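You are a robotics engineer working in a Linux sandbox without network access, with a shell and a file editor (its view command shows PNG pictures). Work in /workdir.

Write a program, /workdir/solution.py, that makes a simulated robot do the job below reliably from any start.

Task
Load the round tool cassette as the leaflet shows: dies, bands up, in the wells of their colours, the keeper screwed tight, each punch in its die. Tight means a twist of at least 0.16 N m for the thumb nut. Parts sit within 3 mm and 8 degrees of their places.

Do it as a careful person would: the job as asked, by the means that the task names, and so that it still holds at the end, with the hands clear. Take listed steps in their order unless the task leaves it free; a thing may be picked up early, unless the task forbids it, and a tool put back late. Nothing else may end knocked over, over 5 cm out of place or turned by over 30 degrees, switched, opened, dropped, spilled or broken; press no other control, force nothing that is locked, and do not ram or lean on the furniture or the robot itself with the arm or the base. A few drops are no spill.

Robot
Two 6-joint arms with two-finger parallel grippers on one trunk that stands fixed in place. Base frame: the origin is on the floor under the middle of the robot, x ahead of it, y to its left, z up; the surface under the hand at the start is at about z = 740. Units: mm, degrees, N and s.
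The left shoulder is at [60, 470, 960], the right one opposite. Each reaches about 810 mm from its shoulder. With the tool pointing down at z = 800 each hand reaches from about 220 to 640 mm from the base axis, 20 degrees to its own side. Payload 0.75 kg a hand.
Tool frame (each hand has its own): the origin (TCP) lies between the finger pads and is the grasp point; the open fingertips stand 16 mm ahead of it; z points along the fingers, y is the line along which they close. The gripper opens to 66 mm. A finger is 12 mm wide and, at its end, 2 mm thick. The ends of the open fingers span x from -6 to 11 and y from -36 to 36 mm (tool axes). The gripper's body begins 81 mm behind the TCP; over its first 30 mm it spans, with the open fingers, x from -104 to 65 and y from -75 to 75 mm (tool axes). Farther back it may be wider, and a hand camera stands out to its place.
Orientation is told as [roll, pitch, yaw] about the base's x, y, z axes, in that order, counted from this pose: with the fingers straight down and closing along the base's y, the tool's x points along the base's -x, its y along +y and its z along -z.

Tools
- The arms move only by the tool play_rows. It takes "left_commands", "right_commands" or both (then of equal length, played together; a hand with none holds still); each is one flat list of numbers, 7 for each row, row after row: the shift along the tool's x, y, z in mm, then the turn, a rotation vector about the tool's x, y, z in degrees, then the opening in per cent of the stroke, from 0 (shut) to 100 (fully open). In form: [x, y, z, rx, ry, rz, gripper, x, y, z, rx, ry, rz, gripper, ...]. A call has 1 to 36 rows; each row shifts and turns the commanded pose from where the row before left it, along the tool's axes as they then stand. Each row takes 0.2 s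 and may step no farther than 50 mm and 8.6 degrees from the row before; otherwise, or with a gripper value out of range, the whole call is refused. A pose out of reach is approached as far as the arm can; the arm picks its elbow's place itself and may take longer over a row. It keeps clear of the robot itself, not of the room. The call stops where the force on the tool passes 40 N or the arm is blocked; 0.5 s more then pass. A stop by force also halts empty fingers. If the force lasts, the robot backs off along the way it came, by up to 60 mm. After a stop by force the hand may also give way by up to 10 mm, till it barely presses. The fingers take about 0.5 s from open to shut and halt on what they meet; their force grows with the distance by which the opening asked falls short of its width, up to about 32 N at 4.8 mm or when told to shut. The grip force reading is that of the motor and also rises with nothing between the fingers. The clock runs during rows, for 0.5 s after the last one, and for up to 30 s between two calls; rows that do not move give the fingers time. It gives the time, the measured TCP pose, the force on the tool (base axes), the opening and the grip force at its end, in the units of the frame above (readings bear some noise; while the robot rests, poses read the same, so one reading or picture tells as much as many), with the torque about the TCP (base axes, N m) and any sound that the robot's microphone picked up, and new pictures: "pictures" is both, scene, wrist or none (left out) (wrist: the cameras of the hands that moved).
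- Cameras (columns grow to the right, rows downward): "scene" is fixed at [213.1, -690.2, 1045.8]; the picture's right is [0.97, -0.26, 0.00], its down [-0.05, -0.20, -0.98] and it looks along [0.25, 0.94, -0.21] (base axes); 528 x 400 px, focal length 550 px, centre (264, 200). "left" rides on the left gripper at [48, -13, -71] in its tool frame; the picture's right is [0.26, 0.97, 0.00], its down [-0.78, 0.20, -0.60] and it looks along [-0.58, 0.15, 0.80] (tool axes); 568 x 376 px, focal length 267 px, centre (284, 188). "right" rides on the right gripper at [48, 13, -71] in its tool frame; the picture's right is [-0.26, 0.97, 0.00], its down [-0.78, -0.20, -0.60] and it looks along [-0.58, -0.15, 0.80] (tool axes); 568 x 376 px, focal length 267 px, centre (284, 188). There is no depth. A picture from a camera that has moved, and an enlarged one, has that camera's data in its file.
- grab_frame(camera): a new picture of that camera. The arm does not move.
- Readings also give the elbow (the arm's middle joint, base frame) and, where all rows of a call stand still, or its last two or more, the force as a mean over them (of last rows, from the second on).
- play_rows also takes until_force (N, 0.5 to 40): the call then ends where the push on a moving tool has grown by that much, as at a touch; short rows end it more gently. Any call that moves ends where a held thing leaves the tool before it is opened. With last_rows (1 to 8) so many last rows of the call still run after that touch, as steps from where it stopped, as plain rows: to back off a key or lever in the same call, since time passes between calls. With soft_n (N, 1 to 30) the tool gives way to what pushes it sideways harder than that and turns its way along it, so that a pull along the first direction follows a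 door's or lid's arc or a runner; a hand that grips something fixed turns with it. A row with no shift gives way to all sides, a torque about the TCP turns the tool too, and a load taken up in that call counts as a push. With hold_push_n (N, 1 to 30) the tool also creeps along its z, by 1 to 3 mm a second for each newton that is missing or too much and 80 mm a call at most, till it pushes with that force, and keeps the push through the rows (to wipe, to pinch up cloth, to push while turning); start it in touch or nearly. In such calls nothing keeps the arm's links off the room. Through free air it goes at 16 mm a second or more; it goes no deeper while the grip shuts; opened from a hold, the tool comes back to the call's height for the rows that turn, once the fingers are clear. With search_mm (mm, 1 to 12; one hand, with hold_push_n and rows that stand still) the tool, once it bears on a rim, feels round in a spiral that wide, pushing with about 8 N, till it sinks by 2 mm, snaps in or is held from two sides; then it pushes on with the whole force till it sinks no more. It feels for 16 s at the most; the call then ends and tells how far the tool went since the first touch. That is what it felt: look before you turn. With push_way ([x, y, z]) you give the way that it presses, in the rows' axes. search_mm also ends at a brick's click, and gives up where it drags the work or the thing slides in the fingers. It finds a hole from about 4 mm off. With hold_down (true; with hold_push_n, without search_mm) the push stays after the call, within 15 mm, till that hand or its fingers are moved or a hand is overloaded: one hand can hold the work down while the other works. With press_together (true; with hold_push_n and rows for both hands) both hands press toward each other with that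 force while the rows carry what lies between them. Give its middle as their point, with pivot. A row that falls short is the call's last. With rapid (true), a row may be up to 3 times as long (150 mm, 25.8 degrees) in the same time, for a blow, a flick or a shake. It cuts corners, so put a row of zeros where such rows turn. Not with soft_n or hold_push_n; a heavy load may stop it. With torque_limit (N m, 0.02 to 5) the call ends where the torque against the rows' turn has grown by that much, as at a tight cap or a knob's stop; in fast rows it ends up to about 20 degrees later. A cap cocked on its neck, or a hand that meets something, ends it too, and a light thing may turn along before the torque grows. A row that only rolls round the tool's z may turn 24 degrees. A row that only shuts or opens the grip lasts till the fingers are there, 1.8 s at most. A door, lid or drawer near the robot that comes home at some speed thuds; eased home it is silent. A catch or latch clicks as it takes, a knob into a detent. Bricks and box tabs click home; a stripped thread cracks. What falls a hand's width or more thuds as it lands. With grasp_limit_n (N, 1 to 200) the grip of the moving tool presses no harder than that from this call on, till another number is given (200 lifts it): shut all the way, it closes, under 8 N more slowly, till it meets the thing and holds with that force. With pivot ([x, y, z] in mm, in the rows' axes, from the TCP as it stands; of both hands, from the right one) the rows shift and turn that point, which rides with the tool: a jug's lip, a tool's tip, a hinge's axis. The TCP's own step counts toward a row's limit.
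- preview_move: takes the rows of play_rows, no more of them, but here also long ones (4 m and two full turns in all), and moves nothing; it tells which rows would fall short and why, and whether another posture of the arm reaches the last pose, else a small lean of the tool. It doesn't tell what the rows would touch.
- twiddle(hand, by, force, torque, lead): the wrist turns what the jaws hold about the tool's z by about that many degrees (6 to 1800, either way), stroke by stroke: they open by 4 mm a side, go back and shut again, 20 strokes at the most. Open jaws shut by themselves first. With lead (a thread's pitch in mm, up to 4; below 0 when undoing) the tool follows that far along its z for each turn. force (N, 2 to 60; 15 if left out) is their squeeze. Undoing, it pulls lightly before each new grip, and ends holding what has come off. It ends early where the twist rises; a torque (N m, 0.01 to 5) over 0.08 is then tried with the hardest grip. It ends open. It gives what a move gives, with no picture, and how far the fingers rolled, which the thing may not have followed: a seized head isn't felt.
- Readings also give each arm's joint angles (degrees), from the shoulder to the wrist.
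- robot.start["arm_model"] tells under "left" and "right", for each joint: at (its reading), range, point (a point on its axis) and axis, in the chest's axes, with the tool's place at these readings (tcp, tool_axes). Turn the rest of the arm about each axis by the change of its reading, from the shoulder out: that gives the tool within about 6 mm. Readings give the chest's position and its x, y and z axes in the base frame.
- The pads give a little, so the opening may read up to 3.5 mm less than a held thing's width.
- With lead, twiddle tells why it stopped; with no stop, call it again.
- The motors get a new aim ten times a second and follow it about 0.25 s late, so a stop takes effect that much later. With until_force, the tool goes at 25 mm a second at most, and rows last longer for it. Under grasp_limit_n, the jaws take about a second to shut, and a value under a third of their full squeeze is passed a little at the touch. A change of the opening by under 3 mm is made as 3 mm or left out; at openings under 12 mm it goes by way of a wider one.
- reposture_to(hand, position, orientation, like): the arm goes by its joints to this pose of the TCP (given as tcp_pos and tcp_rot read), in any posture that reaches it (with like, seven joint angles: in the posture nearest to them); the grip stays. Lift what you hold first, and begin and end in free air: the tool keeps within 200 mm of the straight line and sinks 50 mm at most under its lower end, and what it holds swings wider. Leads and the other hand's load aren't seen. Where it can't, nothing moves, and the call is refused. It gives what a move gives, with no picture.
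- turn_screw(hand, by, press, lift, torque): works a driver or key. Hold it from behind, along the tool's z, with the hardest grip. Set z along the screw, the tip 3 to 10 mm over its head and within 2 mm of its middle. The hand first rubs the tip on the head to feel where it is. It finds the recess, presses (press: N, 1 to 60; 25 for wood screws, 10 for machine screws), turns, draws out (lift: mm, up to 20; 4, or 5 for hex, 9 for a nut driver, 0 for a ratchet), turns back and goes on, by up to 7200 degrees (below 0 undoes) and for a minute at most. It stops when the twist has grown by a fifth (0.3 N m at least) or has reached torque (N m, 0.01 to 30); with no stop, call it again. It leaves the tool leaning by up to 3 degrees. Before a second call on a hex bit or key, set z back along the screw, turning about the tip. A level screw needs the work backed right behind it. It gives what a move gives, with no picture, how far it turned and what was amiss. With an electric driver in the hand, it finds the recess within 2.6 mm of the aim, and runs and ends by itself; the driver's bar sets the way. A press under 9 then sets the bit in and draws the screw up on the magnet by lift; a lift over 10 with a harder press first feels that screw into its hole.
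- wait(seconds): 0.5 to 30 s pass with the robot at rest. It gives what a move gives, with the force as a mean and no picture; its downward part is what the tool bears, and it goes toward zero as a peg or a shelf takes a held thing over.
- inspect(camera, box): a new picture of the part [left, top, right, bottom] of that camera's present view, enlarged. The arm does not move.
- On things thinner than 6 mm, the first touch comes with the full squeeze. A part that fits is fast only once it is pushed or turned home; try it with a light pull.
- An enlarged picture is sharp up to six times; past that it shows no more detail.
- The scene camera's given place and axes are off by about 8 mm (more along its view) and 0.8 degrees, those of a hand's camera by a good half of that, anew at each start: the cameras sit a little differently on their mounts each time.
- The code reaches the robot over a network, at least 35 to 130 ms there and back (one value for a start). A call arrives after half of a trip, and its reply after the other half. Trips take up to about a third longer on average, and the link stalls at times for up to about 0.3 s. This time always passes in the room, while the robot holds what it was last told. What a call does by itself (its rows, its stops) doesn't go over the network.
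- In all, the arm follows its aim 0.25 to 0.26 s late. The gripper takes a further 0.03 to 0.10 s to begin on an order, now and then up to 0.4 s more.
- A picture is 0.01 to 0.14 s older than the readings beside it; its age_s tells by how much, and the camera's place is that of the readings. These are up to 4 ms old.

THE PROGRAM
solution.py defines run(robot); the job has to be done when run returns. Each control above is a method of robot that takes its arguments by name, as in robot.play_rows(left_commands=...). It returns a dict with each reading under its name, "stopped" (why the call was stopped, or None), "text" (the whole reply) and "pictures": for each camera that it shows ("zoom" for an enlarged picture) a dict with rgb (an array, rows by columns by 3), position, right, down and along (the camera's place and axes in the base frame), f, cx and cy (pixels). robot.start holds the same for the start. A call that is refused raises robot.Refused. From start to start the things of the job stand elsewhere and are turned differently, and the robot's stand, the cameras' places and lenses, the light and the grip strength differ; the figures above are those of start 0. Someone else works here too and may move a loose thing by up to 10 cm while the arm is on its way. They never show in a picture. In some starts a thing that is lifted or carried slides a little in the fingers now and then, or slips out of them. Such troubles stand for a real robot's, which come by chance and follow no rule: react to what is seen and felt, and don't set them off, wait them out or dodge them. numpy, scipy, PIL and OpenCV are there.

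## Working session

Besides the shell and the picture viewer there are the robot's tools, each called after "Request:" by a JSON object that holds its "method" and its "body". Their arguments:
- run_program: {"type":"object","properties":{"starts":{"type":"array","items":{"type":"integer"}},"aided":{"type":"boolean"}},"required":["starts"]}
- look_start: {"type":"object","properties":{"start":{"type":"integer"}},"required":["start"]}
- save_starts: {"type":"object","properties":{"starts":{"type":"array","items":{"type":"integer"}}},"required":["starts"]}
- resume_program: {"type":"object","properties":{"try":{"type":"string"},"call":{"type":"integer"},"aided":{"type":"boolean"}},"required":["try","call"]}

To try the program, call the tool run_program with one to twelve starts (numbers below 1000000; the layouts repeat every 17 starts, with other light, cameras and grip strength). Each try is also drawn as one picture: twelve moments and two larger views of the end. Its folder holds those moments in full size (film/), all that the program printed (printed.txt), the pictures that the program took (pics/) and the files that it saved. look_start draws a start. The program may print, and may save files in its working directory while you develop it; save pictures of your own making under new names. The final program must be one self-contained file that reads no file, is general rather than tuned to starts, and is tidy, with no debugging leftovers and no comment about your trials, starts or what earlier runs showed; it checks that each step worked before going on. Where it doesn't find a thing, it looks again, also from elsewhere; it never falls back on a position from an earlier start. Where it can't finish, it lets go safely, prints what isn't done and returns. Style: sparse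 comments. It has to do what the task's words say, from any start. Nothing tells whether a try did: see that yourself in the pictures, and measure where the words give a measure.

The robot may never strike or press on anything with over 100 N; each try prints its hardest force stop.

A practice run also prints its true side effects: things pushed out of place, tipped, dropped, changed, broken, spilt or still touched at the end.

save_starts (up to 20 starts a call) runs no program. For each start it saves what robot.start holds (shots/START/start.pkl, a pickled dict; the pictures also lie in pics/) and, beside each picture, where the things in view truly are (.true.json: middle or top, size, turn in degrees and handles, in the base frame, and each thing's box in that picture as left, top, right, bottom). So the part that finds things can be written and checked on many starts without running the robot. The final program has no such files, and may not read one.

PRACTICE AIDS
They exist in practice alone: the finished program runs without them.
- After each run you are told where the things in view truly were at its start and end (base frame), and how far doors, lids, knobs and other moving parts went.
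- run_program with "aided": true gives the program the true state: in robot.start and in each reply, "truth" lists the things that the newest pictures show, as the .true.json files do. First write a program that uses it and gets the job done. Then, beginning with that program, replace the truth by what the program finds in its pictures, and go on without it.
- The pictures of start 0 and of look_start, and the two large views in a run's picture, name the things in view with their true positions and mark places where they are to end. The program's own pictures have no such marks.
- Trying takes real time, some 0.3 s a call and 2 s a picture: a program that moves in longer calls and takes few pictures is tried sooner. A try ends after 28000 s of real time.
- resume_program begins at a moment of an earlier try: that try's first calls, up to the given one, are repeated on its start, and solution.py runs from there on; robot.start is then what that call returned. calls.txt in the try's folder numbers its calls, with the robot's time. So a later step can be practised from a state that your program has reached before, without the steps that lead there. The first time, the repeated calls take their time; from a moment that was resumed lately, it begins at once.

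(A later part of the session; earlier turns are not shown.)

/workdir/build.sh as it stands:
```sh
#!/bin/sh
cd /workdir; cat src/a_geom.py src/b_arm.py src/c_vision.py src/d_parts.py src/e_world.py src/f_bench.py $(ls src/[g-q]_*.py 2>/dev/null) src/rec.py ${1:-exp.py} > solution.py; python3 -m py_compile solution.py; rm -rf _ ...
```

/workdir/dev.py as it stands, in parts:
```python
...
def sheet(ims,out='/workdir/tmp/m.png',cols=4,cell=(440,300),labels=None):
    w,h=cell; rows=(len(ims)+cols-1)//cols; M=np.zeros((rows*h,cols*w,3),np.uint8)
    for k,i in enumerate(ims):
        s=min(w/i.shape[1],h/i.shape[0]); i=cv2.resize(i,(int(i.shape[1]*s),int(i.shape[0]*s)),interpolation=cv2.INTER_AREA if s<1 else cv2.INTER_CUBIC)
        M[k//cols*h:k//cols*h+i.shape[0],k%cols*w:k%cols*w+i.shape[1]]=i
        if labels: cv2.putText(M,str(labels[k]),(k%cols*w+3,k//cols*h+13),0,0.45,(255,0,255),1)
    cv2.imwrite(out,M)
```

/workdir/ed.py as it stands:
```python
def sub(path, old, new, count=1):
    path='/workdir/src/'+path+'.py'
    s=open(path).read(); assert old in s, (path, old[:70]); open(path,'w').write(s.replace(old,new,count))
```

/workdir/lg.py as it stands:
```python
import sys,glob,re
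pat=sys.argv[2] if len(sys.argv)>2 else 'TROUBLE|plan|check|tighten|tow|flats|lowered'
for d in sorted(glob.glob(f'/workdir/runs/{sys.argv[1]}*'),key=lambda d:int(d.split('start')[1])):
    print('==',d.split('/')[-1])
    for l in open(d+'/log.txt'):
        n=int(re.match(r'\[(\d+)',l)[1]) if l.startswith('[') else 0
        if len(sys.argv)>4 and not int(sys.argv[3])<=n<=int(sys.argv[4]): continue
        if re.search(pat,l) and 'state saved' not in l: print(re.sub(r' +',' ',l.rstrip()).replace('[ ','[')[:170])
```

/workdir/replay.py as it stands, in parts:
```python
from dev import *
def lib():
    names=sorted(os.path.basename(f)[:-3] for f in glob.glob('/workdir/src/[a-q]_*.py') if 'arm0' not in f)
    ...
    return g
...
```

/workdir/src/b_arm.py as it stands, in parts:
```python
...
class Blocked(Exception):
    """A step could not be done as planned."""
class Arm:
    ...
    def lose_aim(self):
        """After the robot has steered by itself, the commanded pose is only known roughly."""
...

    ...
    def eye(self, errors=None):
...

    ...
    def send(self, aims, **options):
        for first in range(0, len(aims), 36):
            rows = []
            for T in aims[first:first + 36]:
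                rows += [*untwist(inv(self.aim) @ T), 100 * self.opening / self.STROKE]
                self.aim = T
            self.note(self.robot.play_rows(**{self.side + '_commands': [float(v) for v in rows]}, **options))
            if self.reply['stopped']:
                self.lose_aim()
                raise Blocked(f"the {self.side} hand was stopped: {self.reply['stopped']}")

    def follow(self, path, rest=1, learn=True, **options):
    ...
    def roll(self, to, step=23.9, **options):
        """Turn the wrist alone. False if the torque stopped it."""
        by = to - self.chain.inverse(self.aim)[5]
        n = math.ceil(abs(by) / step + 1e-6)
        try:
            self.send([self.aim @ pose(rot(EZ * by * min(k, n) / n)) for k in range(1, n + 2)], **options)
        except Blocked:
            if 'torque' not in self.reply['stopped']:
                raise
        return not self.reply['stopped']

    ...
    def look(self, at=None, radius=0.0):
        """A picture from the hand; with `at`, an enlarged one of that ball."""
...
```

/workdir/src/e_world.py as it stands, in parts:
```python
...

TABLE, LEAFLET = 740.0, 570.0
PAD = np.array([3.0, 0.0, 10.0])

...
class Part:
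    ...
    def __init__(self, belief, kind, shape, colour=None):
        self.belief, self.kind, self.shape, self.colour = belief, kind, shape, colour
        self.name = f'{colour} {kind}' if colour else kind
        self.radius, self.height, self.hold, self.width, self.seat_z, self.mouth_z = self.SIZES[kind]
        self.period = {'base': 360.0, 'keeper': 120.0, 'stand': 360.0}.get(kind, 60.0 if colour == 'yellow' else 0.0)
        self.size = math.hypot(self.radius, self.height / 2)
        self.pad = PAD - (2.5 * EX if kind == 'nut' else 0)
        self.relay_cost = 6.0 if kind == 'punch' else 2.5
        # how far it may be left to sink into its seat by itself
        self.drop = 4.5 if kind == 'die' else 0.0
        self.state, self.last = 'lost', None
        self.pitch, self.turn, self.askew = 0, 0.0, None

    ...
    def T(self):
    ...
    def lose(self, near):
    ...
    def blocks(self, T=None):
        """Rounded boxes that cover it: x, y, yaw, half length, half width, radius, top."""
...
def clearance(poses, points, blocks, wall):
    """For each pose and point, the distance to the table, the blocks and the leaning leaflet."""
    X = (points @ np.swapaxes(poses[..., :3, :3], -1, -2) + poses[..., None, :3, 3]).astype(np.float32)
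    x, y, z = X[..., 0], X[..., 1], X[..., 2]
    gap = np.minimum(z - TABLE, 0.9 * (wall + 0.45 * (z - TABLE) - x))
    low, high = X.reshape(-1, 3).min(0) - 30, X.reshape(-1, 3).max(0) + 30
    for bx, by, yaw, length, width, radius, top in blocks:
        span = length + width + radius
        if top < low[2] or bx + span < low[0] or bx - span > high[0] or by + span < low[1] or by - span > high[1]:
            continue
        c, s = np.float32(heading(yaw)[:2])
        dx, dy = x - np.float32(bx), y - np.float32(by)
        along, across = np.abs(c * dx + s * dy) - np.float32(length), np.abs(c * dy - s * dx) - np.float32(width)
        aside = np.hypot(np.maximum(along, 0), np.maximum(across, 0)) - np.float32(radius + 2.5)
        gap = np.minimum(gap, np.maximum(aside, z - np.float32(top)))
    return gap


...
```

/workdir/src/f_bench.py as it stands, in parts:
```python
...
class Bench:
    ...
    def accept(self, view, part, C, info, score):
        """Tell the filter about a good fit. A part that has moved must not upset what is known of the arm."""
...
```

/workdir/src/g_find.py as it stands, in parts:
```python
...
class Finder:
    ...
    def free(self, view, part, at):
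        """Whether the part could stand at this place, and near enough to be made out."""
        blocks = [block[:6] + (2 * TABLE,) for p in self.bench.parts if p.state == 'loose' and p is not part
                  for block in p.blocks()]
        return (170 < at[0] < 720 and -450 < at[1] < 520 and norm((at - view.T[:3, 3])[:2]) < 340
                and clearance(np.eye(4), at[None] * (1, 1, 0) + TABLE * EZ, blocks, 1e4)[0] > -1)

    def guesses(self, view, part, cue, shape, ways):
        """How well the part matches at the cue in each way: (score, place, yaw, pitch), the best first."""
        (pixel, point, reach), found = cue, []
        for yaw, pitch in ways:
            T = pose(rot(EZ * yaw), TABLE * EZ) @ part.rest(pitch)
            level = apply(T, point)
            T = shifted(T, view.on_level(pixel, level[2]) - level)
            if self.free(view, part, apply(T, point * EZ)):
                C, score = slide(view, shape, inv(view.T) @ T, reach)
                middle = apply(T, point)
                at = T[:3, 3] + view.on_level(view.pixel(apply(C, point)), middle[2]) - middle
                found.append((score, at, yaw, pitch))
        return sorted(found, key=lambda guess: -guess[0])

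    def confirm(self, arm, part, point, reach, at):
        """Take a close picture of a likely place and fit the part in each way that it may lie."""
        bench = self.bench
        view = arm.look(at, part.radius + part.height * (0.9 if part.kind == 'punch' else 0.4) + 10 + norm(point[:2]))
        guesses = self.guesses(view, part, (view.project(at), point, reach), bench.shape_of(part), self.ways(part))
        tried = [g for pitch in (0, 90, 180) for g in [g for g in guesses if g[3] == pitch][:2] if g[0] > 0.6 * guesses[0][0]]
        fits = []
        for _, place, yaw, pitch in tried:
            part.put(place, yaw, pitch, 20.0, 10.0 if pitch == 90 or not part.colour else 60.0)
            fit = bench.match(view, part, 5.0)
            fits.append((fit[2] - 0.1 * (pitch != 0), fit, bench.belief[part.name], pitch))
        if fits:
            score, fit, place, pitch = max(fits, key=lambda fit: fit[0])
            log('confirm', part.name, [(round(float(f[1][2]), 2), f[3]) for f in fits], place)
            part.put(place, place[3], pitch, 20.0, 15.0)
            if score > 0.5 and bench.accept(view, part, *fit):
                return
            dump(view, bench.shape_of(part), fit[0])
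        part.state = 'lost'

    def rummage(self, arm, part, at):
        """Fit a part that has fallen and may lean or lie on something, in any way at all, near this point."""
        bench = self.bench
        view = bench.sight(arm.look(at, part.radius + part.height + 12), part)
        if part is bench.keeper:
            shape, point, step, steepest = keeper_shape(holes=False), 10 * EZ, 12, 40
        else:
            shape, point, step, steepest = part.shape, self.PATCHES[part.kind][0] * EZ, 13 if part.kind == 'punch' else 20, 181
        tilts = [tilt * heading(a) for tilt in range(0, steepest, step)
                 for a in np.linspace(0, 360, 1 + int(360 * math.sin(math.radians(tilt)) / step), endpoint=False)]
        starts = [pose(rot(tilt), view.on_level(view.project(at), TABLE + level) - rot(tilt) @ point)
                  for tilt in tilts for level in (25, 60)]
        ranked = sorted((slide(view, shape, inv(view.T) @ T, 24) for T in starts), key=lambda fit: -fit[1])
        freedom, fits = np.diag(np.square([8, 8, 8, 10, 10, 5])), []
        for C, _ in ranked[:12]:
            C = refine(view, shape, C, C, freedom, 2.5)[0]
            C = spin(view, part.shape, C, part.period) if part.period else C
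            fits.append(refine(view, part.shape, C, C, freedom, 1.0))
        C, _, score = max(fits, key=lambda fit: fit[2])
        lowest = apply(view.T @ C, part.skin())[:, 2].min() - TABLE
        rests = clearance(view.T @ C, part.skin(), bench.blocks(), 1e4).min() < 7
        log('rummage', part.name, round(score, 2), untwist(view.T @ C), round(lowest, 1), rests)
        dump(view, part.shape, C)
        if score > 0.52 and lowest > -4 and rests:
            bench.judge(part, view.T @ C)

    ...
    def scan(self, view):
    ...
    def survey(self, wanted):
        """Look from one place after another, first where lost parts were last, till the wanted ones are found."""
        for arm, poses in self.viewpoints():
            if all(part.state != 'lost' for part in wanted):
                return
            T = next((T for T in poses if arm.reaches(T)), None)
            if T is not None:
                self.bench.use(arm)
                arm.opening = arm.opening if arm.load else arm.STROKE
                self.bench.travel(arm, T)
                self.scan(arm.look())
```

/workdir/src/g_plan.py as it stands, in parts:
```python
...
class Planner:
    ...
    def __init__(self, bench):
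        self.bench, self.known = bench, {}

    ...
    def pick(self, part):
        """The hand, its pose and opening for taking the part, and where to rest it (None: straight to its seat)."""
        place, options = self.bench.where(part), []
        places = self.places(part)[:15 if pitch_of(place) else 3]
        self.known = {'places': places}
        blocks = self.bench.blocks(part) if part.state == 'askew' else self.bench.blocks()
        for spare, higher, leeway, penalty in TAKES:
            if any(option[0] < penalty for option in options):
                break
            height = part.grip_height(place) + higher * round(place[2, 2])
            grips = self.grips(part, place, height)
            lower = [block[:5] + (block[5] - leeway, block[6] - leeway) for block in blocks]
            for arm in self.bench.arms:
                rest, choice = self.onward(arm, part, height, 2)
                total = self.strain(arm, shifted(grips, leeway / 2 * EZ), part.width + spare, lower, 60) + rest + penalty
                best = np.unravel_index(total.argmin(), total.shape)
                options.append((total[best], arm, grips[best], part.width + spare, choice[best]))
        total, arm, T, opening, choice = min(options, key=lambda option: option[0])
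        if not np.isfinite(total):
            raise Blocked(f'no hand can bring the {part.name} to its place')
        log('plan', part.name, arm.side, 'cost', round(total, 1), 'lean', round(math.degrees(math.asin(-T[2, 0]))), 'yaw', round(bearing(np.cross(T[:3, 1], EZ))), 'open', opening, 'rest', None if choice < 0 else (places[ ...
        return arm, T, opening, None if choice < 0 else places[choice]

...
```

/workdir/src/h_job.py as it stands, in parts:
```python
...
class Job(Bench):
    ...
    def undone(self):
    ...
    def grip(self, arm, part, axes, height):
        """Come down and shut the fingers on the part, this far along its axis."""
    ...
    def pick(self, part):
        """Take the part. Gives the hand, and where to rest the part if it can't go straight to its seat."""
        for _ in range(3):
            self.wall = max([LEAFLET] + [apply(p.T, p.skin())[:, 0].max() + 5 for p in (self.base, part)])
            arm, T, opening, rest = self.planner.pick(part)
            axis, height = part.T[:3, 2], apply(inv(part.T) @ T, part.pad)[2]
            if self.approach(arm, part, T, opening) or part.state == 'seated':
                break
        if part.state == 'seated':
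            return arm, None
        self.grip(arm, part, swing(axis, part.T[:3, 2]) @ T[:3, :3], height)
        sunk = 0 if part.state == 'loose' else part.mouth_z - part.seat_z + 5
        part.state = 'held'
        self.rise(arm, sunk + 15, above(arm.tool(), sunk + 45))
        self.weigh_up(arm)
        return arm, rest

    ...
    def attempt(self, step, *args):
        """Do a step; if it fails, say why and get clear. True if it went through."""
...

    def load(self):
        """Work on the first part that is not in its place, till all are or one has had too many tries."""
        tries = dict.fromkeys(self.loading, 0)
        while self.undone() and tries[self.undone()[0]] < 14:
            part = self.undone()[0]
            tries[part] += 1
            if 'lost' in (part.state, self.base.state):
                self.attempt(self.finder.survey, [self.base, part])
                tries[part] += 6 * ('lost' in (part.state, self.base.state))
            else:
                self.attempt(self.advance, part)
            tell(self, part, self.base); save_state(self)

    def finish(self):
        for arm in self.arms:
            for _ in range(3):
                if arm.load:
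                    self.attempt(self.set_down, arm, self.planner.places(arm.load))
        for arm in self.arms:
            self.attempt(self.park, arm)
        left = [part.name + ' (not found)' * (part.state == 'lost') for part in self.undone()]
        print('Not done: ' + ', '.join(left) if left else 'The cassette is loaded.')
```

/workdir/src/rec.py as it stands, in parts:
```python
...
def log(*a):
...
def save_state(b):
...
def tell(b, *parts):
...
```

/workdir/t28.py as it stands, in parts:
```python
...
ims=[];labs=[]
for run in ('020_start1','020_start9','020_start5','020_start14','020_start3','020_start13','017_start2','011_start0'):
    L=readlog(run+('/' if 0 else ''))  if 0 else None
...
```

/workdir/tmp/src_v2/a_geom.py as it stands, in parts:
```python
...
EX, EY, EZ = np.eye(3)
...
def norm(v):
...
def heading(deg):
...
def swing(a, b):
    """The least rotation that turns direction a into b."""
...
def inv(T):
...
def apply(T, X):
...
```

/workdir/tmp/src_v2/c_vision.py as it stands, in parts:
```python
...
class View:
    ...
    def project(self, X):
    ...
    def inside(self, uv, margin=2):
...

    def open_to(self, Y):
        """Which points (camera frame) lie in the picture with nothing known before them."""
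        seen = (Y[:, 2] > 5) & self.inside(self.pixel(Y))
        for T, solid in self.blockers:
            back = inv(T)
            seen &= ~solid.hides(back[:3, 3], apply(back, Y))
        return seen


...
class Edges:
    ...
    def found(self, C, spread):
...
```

View /workdir/tmp/m.png

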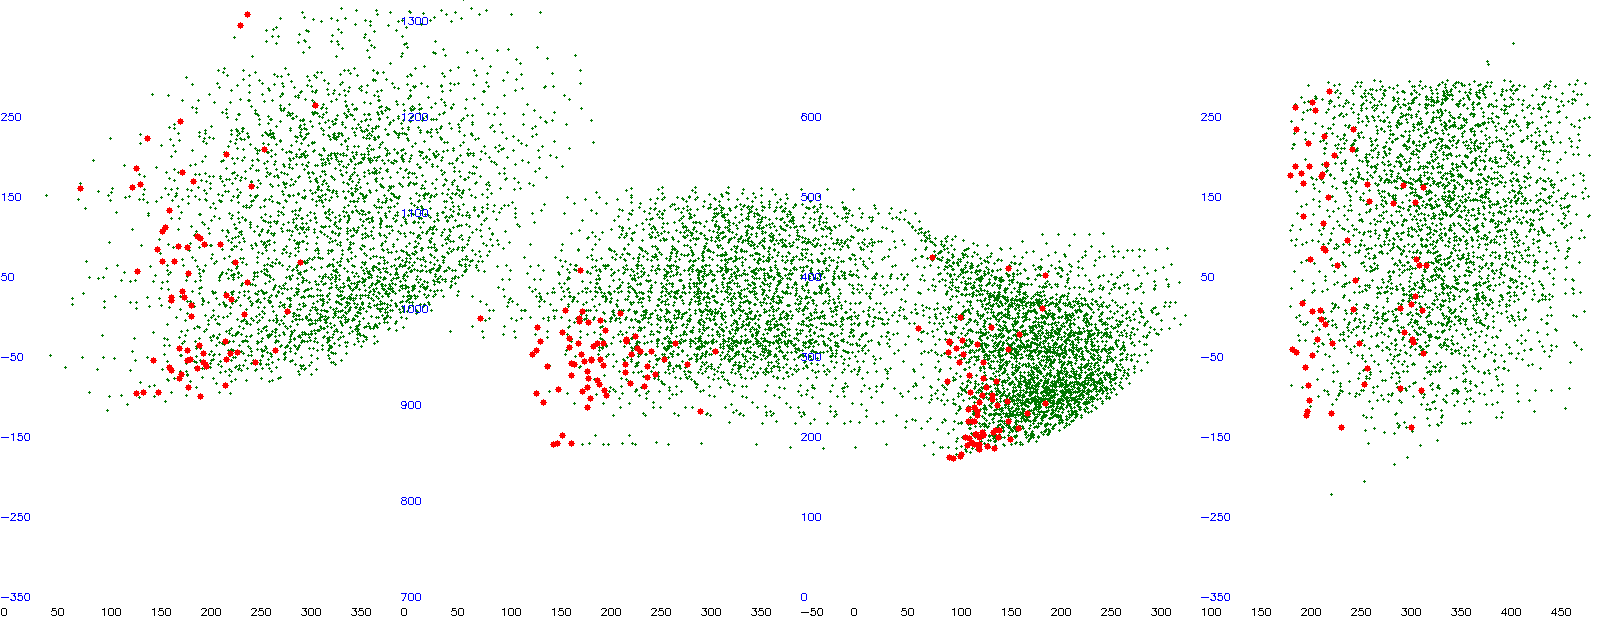

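```bash
cd /workdir && sed -i "s/,'011_start0')/,'005_start0')/" t28.py && python t28.py || (sed -i "s/,'005_start0')/)/" t28.py && python t28.py)
```

```text
(no output)
```

View /workdir/tmp/m.png

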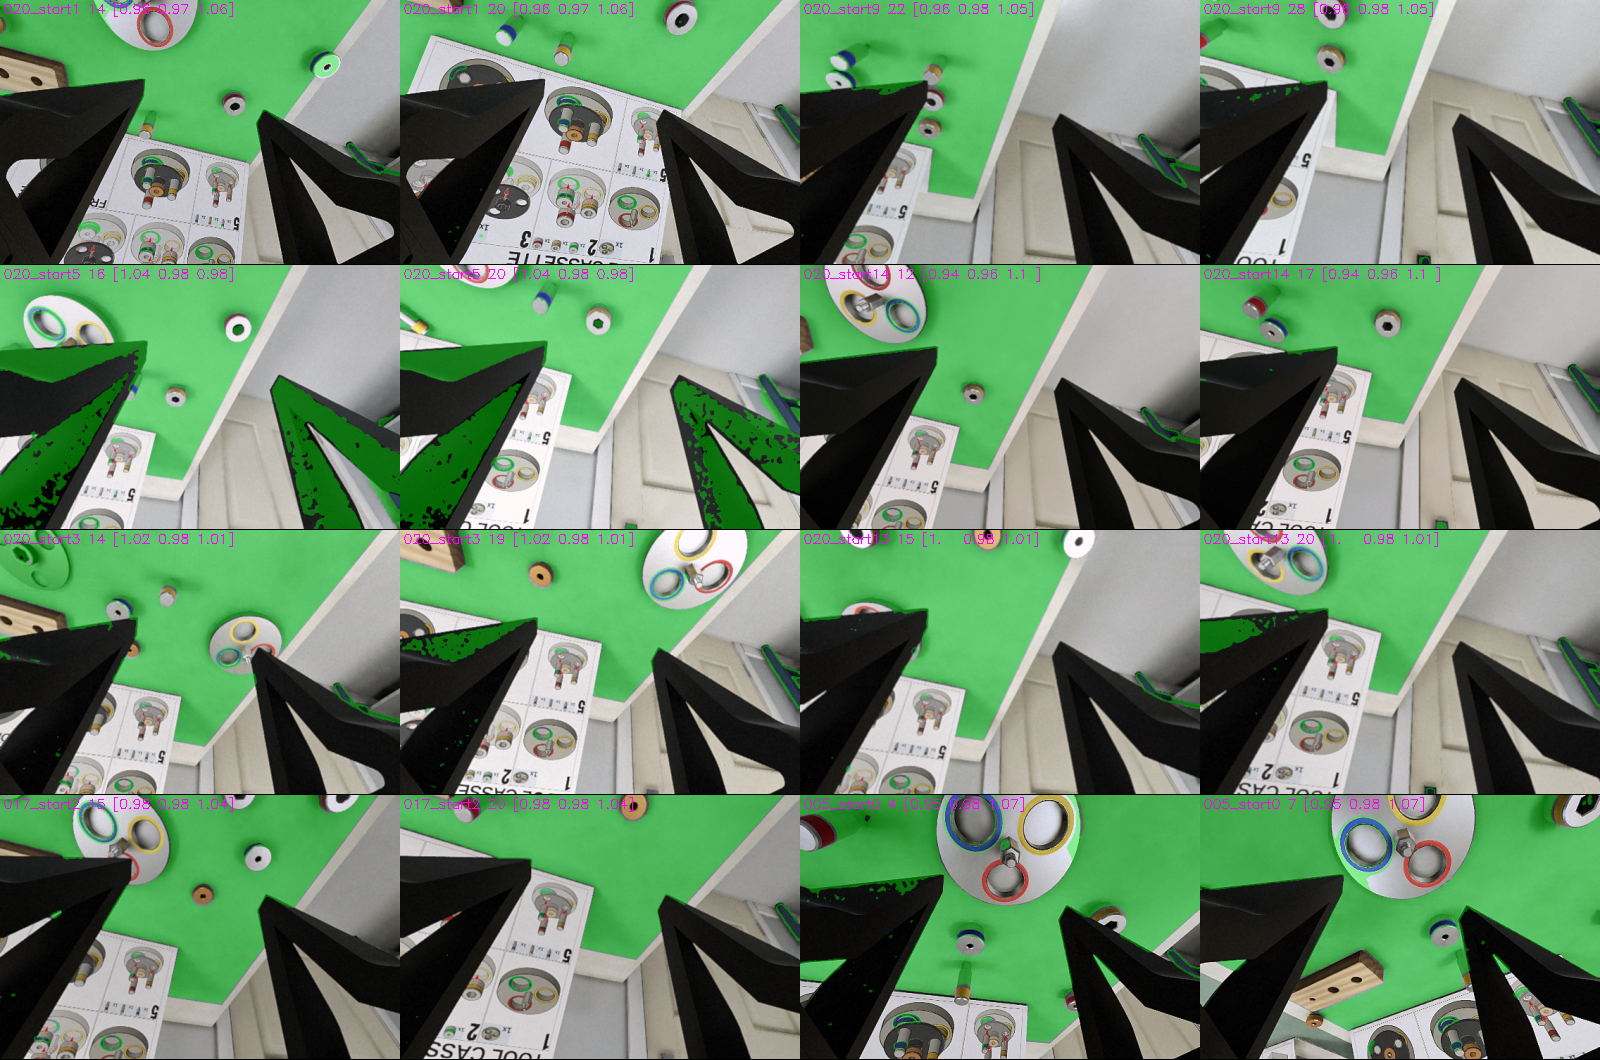

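```bash
cd /workdir && python - <<'E'
from ed import sub
sub('e_world','''TABLE, LEAFLET = 740.0, 570.0
''','''TABLE, LEAFLET, TRUNK_FRONT, TRUNK_TOP = 740.0, 570.0, 165.0, 890.0
''')
sub('e_world','''the distance to the table, the blocks and the leaning leaflet."""''','''the distance to the table, the leaning leaflet, the trunk and the blocks."""''')
sub('e_world','''    low, high = X.reshape''','''    gap = np.minimum(gap, np.maximum(x - TRUNK_FRONT, z - TRUNK_TOP))
    low, high = X.reshape''')
sub('e_world','''        self.state, self.last = 'lost', None
''','''        self.state, self.last, self.doubted = 'lost', None, False
''')
sub('b_arm','''            if self.reply['stopped']:
                self.lose_aim()
                raise Blocked(f"the {self.side} hand was stopped: {self.reply['stopped']}")
''','''            if self.reply['stopped'] or 'out of reach' in self.reply['text']:
                self.lose_aim()
                raise Blocked(f"{self.side} hand: {self.reply['stopped'] or 'out of reach'}")
''')
sub('b_arm',"if 'torque' not in self.reply['stopped']:","if 'torque' not in (self.reply['stopped'] or ''):")
sub('c_vision','''    def open_to(self, Y):''','''    def on_mat(self, at, radius):
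        """Whether the bluish mat shows round this place, as it does not on the leaflet."""
        ring = np.array([(radius + more) * heading(a) for more in (8, 20) for a in range(0, 360, 15)])
        uv = self.project(ring + (*at[:2], TABLE))
        colours = self.colours(uv)
        colours = colours[self.inside(uv) & (colours.mean(1) > 45)]
        blue = (colours[:, 2] - colours[:, 0]) / (colours.mean(1) + 10)
        return np.sum((0.075 < blue) & (blue < 0.3)) > 0.25 * len(blue)

    def open_to(self, Y):''')
sub('g_find','''        return (170 < at[0] < 720 and -450 < at[1] < 520 and norm((at - view.T[:3, 3])[:2]) < 340
                and clearance(np.eye(4), at[None] * (1, 1, 0) + TABLE * EZ, blocks, 1e4)[0] > -1)
''','''        return (170 < at[0] < 720 and -450 < at[1] < 520 and norm((at - view.T[:3, 3])[:2]) < 340
                and clearance(np.eye(4), at[None] * (1, 1, 0) + TABLE * EZ, blocks, 1e4)[0] > -1
                and self.credible(view, part, at))

    def credible(self, view, part, at):
        """False for a drawing on the leaflet, and for a place where the part could not be taken."""
        if part.doubted and norm((at - part.last)[:2]) < 35:
            return False
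        base = self.bench.base
        over_base = base.state != 'lost' and norm((at - base.middle)[:2]) < base.radius + 10
        return at[0] < LEAFLET + 10 or over_base or view.on_mat(at, min(part.radius, 50))

    def whole(self, view, part, C):
        """Whether enough of a small part is in view to tell it from others."""
        outline = part.shape.outline(inv(C)[:3, 3])[0]
        return part.radius > 40 or view.open_to(apply(C, outline)).mean() > 0.72
''')
sub('g_find','''                found.append((score, at, yaw, pitch))''','''                found.append((score, at, yaw, pitch))''')
sub('g_find','''            if score > 0.5 and bench.accept(view, part, *fit):''','''            log('whole', round(view.open_to(apply(fit[0], part.shape.outline(inv(fit[0])[:3, 3])[0])).mean(), 2), self.credible(view, part, part.middle))
            if score > 0.5 and self.whole(view, part, fit[0]) and bench.accept(view, part, *fit):''')
sub('g_find','''        if score > 0.52 and lowest > -4 and rests:''','''        if score > 0.52 and lowest > -4 and rests and self.credible(view, part, apply(view.T @ C, part.height / 2 * EZ)):''')
sub('g_find','''                self.scan(arm.look())
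''','''                self.scan(arm.look())
''')
sub('g_plan',"self.bench, self.known = bench, {}","self.bench, self.known, self.missed = bench, {}, []")
sub('g_plan','''                best = np.unravel_index(total.argmin(), total.shape)
                options''','''                for T in (T for other, T in self.missed if other is arm):
                    total += 15 * np.exp(-np.square((grips - T) / (0.6, 0.6, 0.6, 30)).sum((-2, -1)))
                best = np.unravel_index(total.argmin(), total.shape)
                options''')
sub('h_job','''        self.grip(arm, part, swing(axis, part.T[:3, 2]) @ T[:3, :3], height)
''','''        self.planner.missed.append((arm, T))
        self.grip(arm, part, swing(axis, part.T[:3, 2]) @ T[:3, :3], height)
        self.planner.missed.clear()
''')
s=open('src/h_job.py').read()
a=s.index('    def load(self):'); b=s.index('    def finish(self):')
s=s[:a]+'''    def load(self):
        """Work on the first part that is not in its place, till all are or one has had too many tries."""
        tries, failures = dict.fromkeys(self.loading, 0), 0
        while self.undone() and tries[self.undone()[0]] < 20:
            part = self.undone()[0]
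            tries[part] += 1
            if 'lost' in (part.state, self.base.state):
                self.attempt(self.finder.survey, [self.base, part])
                tries[part] += 6 * ('lost' in (part.state, self.base.state))
                part.doubted = False
            else:
                failures = 0 if self.attempt(self.advance, part) else failures + 1
            if failures >= 3 and part.state in ('loose', 'askew'):
                part.lose(part.middle)
                part.doubted, failures = True, 0
            tell(self, part, self.base); save_state(self)

'''+s[b:]
open('src/h_job.py','w').write(s)
E
./build.sh; python t13.py 1 5 9 10 11 14 2>&1 | cut -c1-220; python lg.py 020_start14 'plan|TROUBLE|down|TRUTH (base|blue p)|lowered|stroke' 130 400 | cut -c1-140 | awk 'NR>1' | head -60
```

```text
1 rdi:l0.1/0 ydi:l2.9/15 bdi:l0.0/0 kke:l0.0/0 nnu:r2.5/0R0 ypu:l0.4/5 rpu:r6.1/0R0 bpu:l0.4/10 7.5
5 rdi:l2.5/15 ydi:l1.9/20 bdi:r2.9/25 kke:r4.1/0R0 TOW[-23.  19.]left nnu:l0.4/0 ypu:r31.2/40R90 rpu:l6.0/35 bpu:l0.6/10 8.2
9 rdi:l0.3/0 ydi:l2.8/25 bdi:l4.3/20 kke:r0.0/0 nnu:r0.2/0 ypu:l7.0/0R0 rpu:r5.8/30 bpu:l1.1/15 8.9
10 rdi:l0.1/0 ydi:l0.3/5 bdi:l0.4/10 kke:r2.6/0R0 nnu:r2.9/10R0 ypu:l5.7/30 rpu:l1.9/15 bpu:l0.1/5 6.9
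11 rdi:l0.1/0 ydi:l0.3/0 bdi:l0.1/0 kke:l4.6/20 nnu:l4.0/10R0 ypu:r11.6/35R0 rpu:r3.1/25 bpu:l0.0/0 7.2
14 rdi:l0.1/0 ydi:l2.3/20 bdi:l8.6/35 kke:r2.6/0R0 nnu:r2.5/0R0 ypu:r7.7/20R0 rpu:l2.2/20 bpu:r16.2/-30R0 8.5
[130 148s] down [0.34 -2.08 0.13 -0.32 -0.22 -0.15]
[134 153s] TRUTH base [430.0, 64.0, 769.0] 97.0 0 | believed loose 0 [431.02 63.29 768.96] 97
[134 153s] plan keeper left cost 0.1 lean 0 yaw -30 open 48.0 rest None
[143 168s] TRUTH base [430.0, 64.0, 769.0] 97.0 0 | believed loose 0 [431.75 64.04 769.04] 97
[149 178s] lowered 6.0 [-0.37 0.18 6.66] [-7.0, 8.3, 3.7]
[150 180s] lowered -5.0 [-0.89 -0.59 -0.35] [-15.3, 13.4, 7.6]
[154 183s] TRUTH base [430.0, 64.0, 769.0] 97.0 0 | believed loose 0 [431.63 63.74 769.04] 97
[154 183s] plan nut right cost 2.5 lean 0 yaw 35 open 52.0 rest (array([270., 15., 740.]), 0)
[167 205s] down [1.84 0.3 0.31 -0.07 -0.32 0.19]
[171 209s] TRUTH base [430.0, 64.0, 769.0] 97.0 0 | believed loose 0 [431.26 63.38 769.05] 97
[171 209s] plan nut left cost 0.0 lean 0 yaw -60 open 52.0 rest None
[180 225s] TRUTH base [430.0, 64.0, 769.0] 97.0 0 | believed loose 0 [431.25 63.3 769.05] 97
[190 235s] lowered 2.0 [-0.11 -0.37 7.47] [1.3, -1.6, 14.3]
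[191 241s] stroke False 160 True 0.06 [-1.2 0.98 -0.98] 29.1
[201 261s] stroke False 160 True 0.09 [-0.69 -0.81 -1.48] 29.1
[207 281s] stroke False 160 True 0.04 [-2.32 0.08 -0.9 ] 28.8
[214 299s] stroke False 160 True 0.01 [-2.02 1.19 -1.12] 29.1
[221 318s] stroke False 159 True 0.06 [-2.11 1.49 -0.92] 29.1
[230 338s] stroke False 160 True 0.06 [-0.49 -0.6 -1.3 ] 28.8
[236 357s] stroke True 0 True 0.04 [-0.08 0.19 -0.48] 29.1
[237 369s] stroke True 160 True 0.11 [0.1 0.21 -0.31] 29.1
[243 381s] stroke True -91 False -0.16 [0.82 0.2 -0.39] 29.1
[256 393s] TRUTH base [424.0, 70.0, 769.0] 89.0 0 | believed loose 0 [424.76 68.96 769.06] 98
[256 393s] plan yellow punch right cost 7.7 lean 20 yaw 46 open 40.0 rest (array([270., 90., 740.]), 0)
[271 420s] down [1.83 3.71 0.03 0.93 -0.55 0.07]
[275 424s] TRUTH base [424.0, 70.0, 769.0] 89.0 0 | believed loose 0 [424.98 68.99 769.07] 98
[275 424s] plan yellow punch left cost 0.4 lean 10 yaw -60 open 40.0 rest None
[284 440s] TRUTH base [424.0, 70.0, 769.0] 89.0 0 | believed loose 0 [424.93 68.97 769.07] 98
[297 453s] lowered 8.0 [0.67 -3.67 16.02] [6.3, -7.1, 13.9]
[298 457s] lowered 8.0 [0.32 -4.07 16.14] [16.7, -17.6, -0.5]
[299 461s] lowered 8.0 [0.4 -5.1 16.12] [17.6, -19.0, -2.4]
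[310 472s] lowered 8.0 [0.04 0.21 7.91] [2.0, -1.8, 4.4]
[311 474s] lowered -5.0 [-0.86 -1.37 0.01] [1.4, -4.4, 13.0]
[315 478s] TRUTH base [424.0, 70.0, 769.0] 89.0 0 | believed loose 0 [424.89 69. 769.08] 89
[315 478s] plan red punch left cost 2.2 lean 20 yaw -49 open 40.0 rest None
[323 488s] TRUTH base [424.0, 70.0, 769.0] 89.0 0 | believed loose 0 [424.95 69.03 769.06] 89
[335 502s] lowered 8.0 [-0.37 0.51 8.41] [-1.0, 3.0, 3.3]
[336 503s] lowered -5.0 [0.73 -0.95 0.29] [-1.7, 2.2, 12.1]
[340 507s] TRUTH base [424.0, 70.0, 769.0] 89.0 0 | believed loose 0 [424.84 69. 769.12] 89
[340 507s] plan blue punch right cost 16.9 lean -30 yaw 152 open 40.0 rest (array([270., 15., 740.]), 0)
[353 535s] down [0.59 -0.8 -0.14 -0.02 -0.13 0.1 ]
[357 540s] TRUTH blue punch [268.0, 17.0, 771.0] 161.0 0 | believed loose 0 [269.98 14.85 771.02] 150
[357 540s] TRUTH base [424.0, 70.0, 769.0] 89.0 0 | believed loose 0 [425.02 69.37 769.11] 89
[357 540s] plan blue punch left cost 0.2 lean 0 yaw -60 open 40.0 rest None
[366 557s] TRUTH blue punch [268.0, 17.0, 815.0] 160.0 1 | believed held 0 [0. 0. 31.] 0
[366 557s] TRUTH base [424.0, 70.0, 769.0] 89.0 0 | believed loose 0 [425. 69.06 769.14] 89
[374 566s] lowered 8.0 [0.38 0.49 7.47] [-2.7, 2.0, 4.3]
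[375 568s] lowered -5.0 [-0.73 0.31 0.25] [-0.9, 1.5, 9.9]
[379 572s] TRUTH blue punch [440.0, 98.0, 787.0] 139.0 0 | believed seated 0 [442.13 97.32 787.15] 129
[379 572s] TRUTH base [424.0, 70.0, 769.0] 89.0 0 | believed loose 0 [425.12 69.04 769.15] 89
```

```bash
cd /workdir && python lg.py 020_start14 'fit base' 250 312; python lg.py 020_start13 'stroke|tighten' | cut -c1-100; python - <<'E'
from dev import *
fs=[f for k in (255,256,286,287,288,289,290,291,292,293) for f in sorted(glob.glob(f'runs/020_start14/fit_{k}*'))][:6]
sheet([cv2.imread(f) for f in fs],cols=3,cell=(500,360),labels=[f[17:] for f in fs])
E
cp solution.py tmp/sol_tmp.py; cat > solution.py <<'E'
import numpy as np
def run(robot):
    f=open('log.txt','w')
    def roll(steps,g=0,**o):
        r=robot.play_rows(left_commands=[v for s in steps for v in (0,0,0,0,0,s,g)],**o)
        if r['stopped']: print('STOP',r['stopped'][:60],file=f)
        return r
    def truth(tag,r=None):
        p=robot.grab_frame(camera='left'); T={t['name']:t for t in p['truth']}
        n,b=T['thumb nut'],T['cassette base']
        print(tag,n['yaw']-b['yaw'],b['yaw'],b['centre'],r and (r['left_joint angles'][6],r['left_torque'][2],r['left_finger_gap']),file=f,flush=True)
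    def back(a):
        roll([0,0,0],60); roll([-a/3]*3+[0],60); roll([0,0,0,0],0)
    truth('begin')
    for k in range(2):
        back(25)
        for j in range(10): r=roll([2.5,0])
        truth('steps',r)
    for k in range(2):
        back(30); truth('slow',roll([1]*30))
    for k in range(2):
        back(15); truth('hold',roll([4]*4+[0]*30))
    for k in range(3):
        back(24); truth('quick',roll([23.9,0]))
    for k in range(2):
        back(40); truth('jerks',roll([8,0,0]*5))
    for k in range(3):
        back(45); truth('rapid',roll([23,23,0],rapid=True))
    for k in range(2):
        roll([0,0,0],60); roll([-10]*3+[0],60); truth('shut while turning',roll([3]*10,0))
    roll([0,0,0],60); truth('end')
E
```

```text
== 020_start14
[256 393s] fit base 0 0.62 miss [-6.61 -5.87 0.22 -0.26 -0.06 -0.8 ] surprise 11.1
[287 443s] fit base 0 0.72 miss [-0.14 -0.28 0.44 -0.03 0.25 0.1 ] surprise 1.2
[290 445s] fit base 0 0.71 miss [-0.13 -0.25 -0.24 -0.03 0.11 5.64] surprise 14.5
[304 467s] fit base 0 0.75 miss [0.2 0.08 0.06 -0.1 -0.08 3.21] surprise 7.5
[307 469s] fit base 0 0.77 miss [-0.27 0.04 -0.14 -0.2 -0.05 0.13] surprise 1.6
== 020_start13
[266 337s] stroke False 160 True 0.08 [-0.72 -0.32 -6.46] 29.4
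[280 364s] stroke False 160 True 0.03 [0.3 -0.12 -9.7 ] 27.4
[291 391s] stroke False 159 True 0.04 [-0.58 -0.98 -4.09] 29.1
[304 414s] stroke False 160 True 0.12 [3.77 -0.04 -1.76] 29.1
[313 439s] stroke False 159 True 0.04 [-0.41 -0.77 -3.69] 29.1
[319 458s] stroke False 159 True 0.08 [0.29 0.1 -1.17] 29.1
[326 481s] stroke True 0 True 0.07 [0.11 -0.79 5.62] 29.1
[327 488s] stroke True 160 True 0.02 [-0.9 1.02 2.97] 29.4
[336 504s] stroke True -104 False -0.19 [0.8 0.09 0.05] 29.4
[346 514s] tighten [0.19 0.14 0.18 0.2 0.22 0.13 0.18 0.24 0.17 0.19] 0.18481658802159087 -80.902412
```

Request:
{"method": "resume_program", "body": {"try": "020_start3", "call": 228, "aided": true}}

```text
start 3: the program ran to its end; ended at 508 s after 99 calls; force stops 0; side effects: none; picture: runs/023_start3/film.png
truly, at the start (base frame, mm): cassette base middle [484.0, 333.0, 769.0], turned 0.0 degrees; red upsetting die middle [301.0, 233.0, 753.0], turned -171.0 degrees; red upsetting punch middle [505.0, -184.0, 771.0], turned 100.0 degrees; yellow hexagon die middle [336.0, 141.0, 753.0], turned 47.0 degrees; yellow hexagon punch middle [426.0, 191.0, 771.0], turned -128.0 degrees; blue piercing die middle [486.0, 127.0, 753.0], turned -72.0 degrees; blue piercing punch middle [422.0, -117.0, 771.0], turned -150.0 degrees; keeper disc middle [452.0, 5.0, 748.0], turned -75.0 degrees; thumb nut middle [559.0, 148.0, 748.0], turned 147.0 degrees; carbide segment middle [395.0, -287.0, 754.0], turned 110.0 degrees; punch stand middle [560.0, -35.0, 752.0], turned -90.0 degrees; carbide segment middle [460.0, -287.0, 754.0], turned -110.0 degrees; carbide segment middle [395.0, -345.0, 754.0], turned -10.0 degrees; carbide segment middle [525.0, -287.0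, 754.0], turned 40.0 degrees; carbide segment middle [460.0, -345.0, 754.0], turned 10.0 degrees; carbide segment middle [525.0, -345.0, 754.0], turned 175.0 degrees
truly, at the end (base frame, mm): cassette base middle [480.0, 334.0, 769.0], turned -2.0 degrees; red upsetting die middle [482.0, 366.0, 759.0], turned 171.0 degrees; red upsetting punch middle [505.0, -184.0, 771.0], turned 100.0 degrees; yellow hexagon die middle [452.0, 318.0, 759.0], turned 88.0 degrees; yellow hexagon punch middle [426.0, 191.0, 771.0], turned -128.0 degrees; blue piercing die middle [509.0, 316.0, 759.0], turned -91.0 degrees; blue piercing punch middle [422.0, -117.0, 771.0], turned -150.0 degrees; keeper disc middle [481.0, 334.0, 780.0], turned -2.0 degrees; thumb nut middle [480.0, 334.0, 797.0], turned -39.0 degrees; carbide segment middle [395.0, -345.0, 754.0], turned -10.0 degrees; punch stand middle [560.0, -35.0, 752.0], turned -90.0 degrees; leaflet middle [774.0, 67.0, 873.0], turned -86.0 degrees; carbide segment middle [395.0, -287.0, 754.0], turned 110.0 degrees; flanged casing middle [465.0, -470.0, 757.0], turned -90.0 degrees; carbide segment middle [460.0, -345.0, 754.0], turned 10.0 degrees; carbide segment middle [460.0, -287.0, 754.0], turned -110.0 degrees
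```

View /workdir/tmp/m.png

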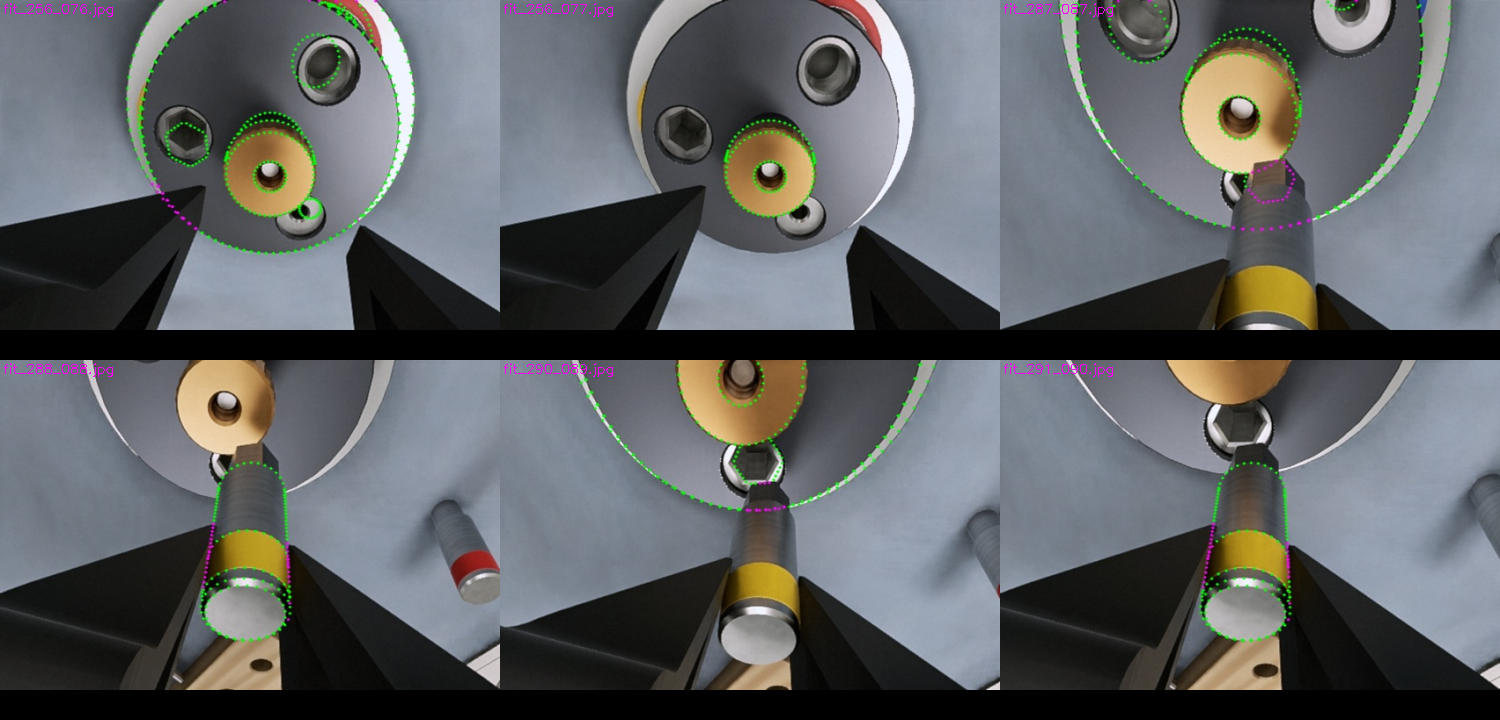

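```bash
cd /workdir && cp solution.py tmp/last_exp_solution.py; ./build.sh && wc -l src/* solution.py && cat build.sh && cat runs/023_start3/log.txt | head -80
```

```text
    89 src/a_geom.py
   289 src/b_arm.py
   308 src/c_vision.py
   132 src/d_parts.py
   116 src/e_world.py
   198 src/f_bench.py
   184 src/g_find.py
   161 src/g_plan.py
   386 src/h_job.py
    54 src/rec.py
  1924 solution.py
  3841 total
#!/bin/sh
cd /workdir; cat src/a_geom.py src/b_arm.py src/c_vision.py src/d_parts.py src/e_world.py src/f_bench.py $(ls src/[g-q]_*.py 2>/dev/null) src/rec.py ${1:-exp.py} > solution.py; python3 -m py_compile solution.py; rm -rf __pycache__
begin -33.0 -1.0 [481.0, 334.0, 769.0] None
steps -34.0 -1.0 [481.0, 334.0, 769.0] (70.5, 0.29, 29.2)
steps -35.0 -1.0 [481.0, 334.0, 769.0] (70.4, 0.29, 29.2)
slow -35.0 -1.0 [481.0, 334.0, 769.0] (70.5, 0.21, 29.2)
slow -35.0 -1.0 [481.0, 334.0, 769.0] (70.5, 0.23, 29.2)
hold -35.0 -1.0 [481.0, 334.0, 769.0] (69.3, 0.28, 29.2)
hold -36.0 -1.0 [481.0, 334.0, 769.0] (68.8, 0.27, 29.2)
quick -36.0 -1.0 [481.0, 334.0, 769.0] (68.2, 0.16, 29.2)
quick -36.0 -1.0 [480.0, 334.0, 769.0] (68.5, 0.24, 29.2)
quick -36.0 -1.0 [480.0, 334.0, 769.0] (68.5, 0.19, 29.2)
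jerks -35.0 -2.0 [480.0, 334.0, 769.0] (68.3, 0.17, 29.2)
jerks -35.0 -2.0 [481.0, 334.0, 769.0] (68.4, 0.18, 29.2)
rapid -35.0 -2.0 [481.0, 334.0, 769.0] (67.8, 0.16, 29.2)
rapid -36.0 -2.0 [481.0, 334.0, 769.0] (66.7, 0.26, 29.2)
rapid -37.0 -2.0 [480.0, 334.0, 769.0] (65.8, 0.17, 29.2)
shut while turning -37.0 -2.0 [480.0, 334.0, 769.0] (65.7, 0.14, 29.2)
shut while turning -37.0 -2.0 [480.0, 334.0, 769.0] (65.3, 0.13, 29.2)
end -37.0 -2.0 [480.0, 334.0, 769.0] None
```

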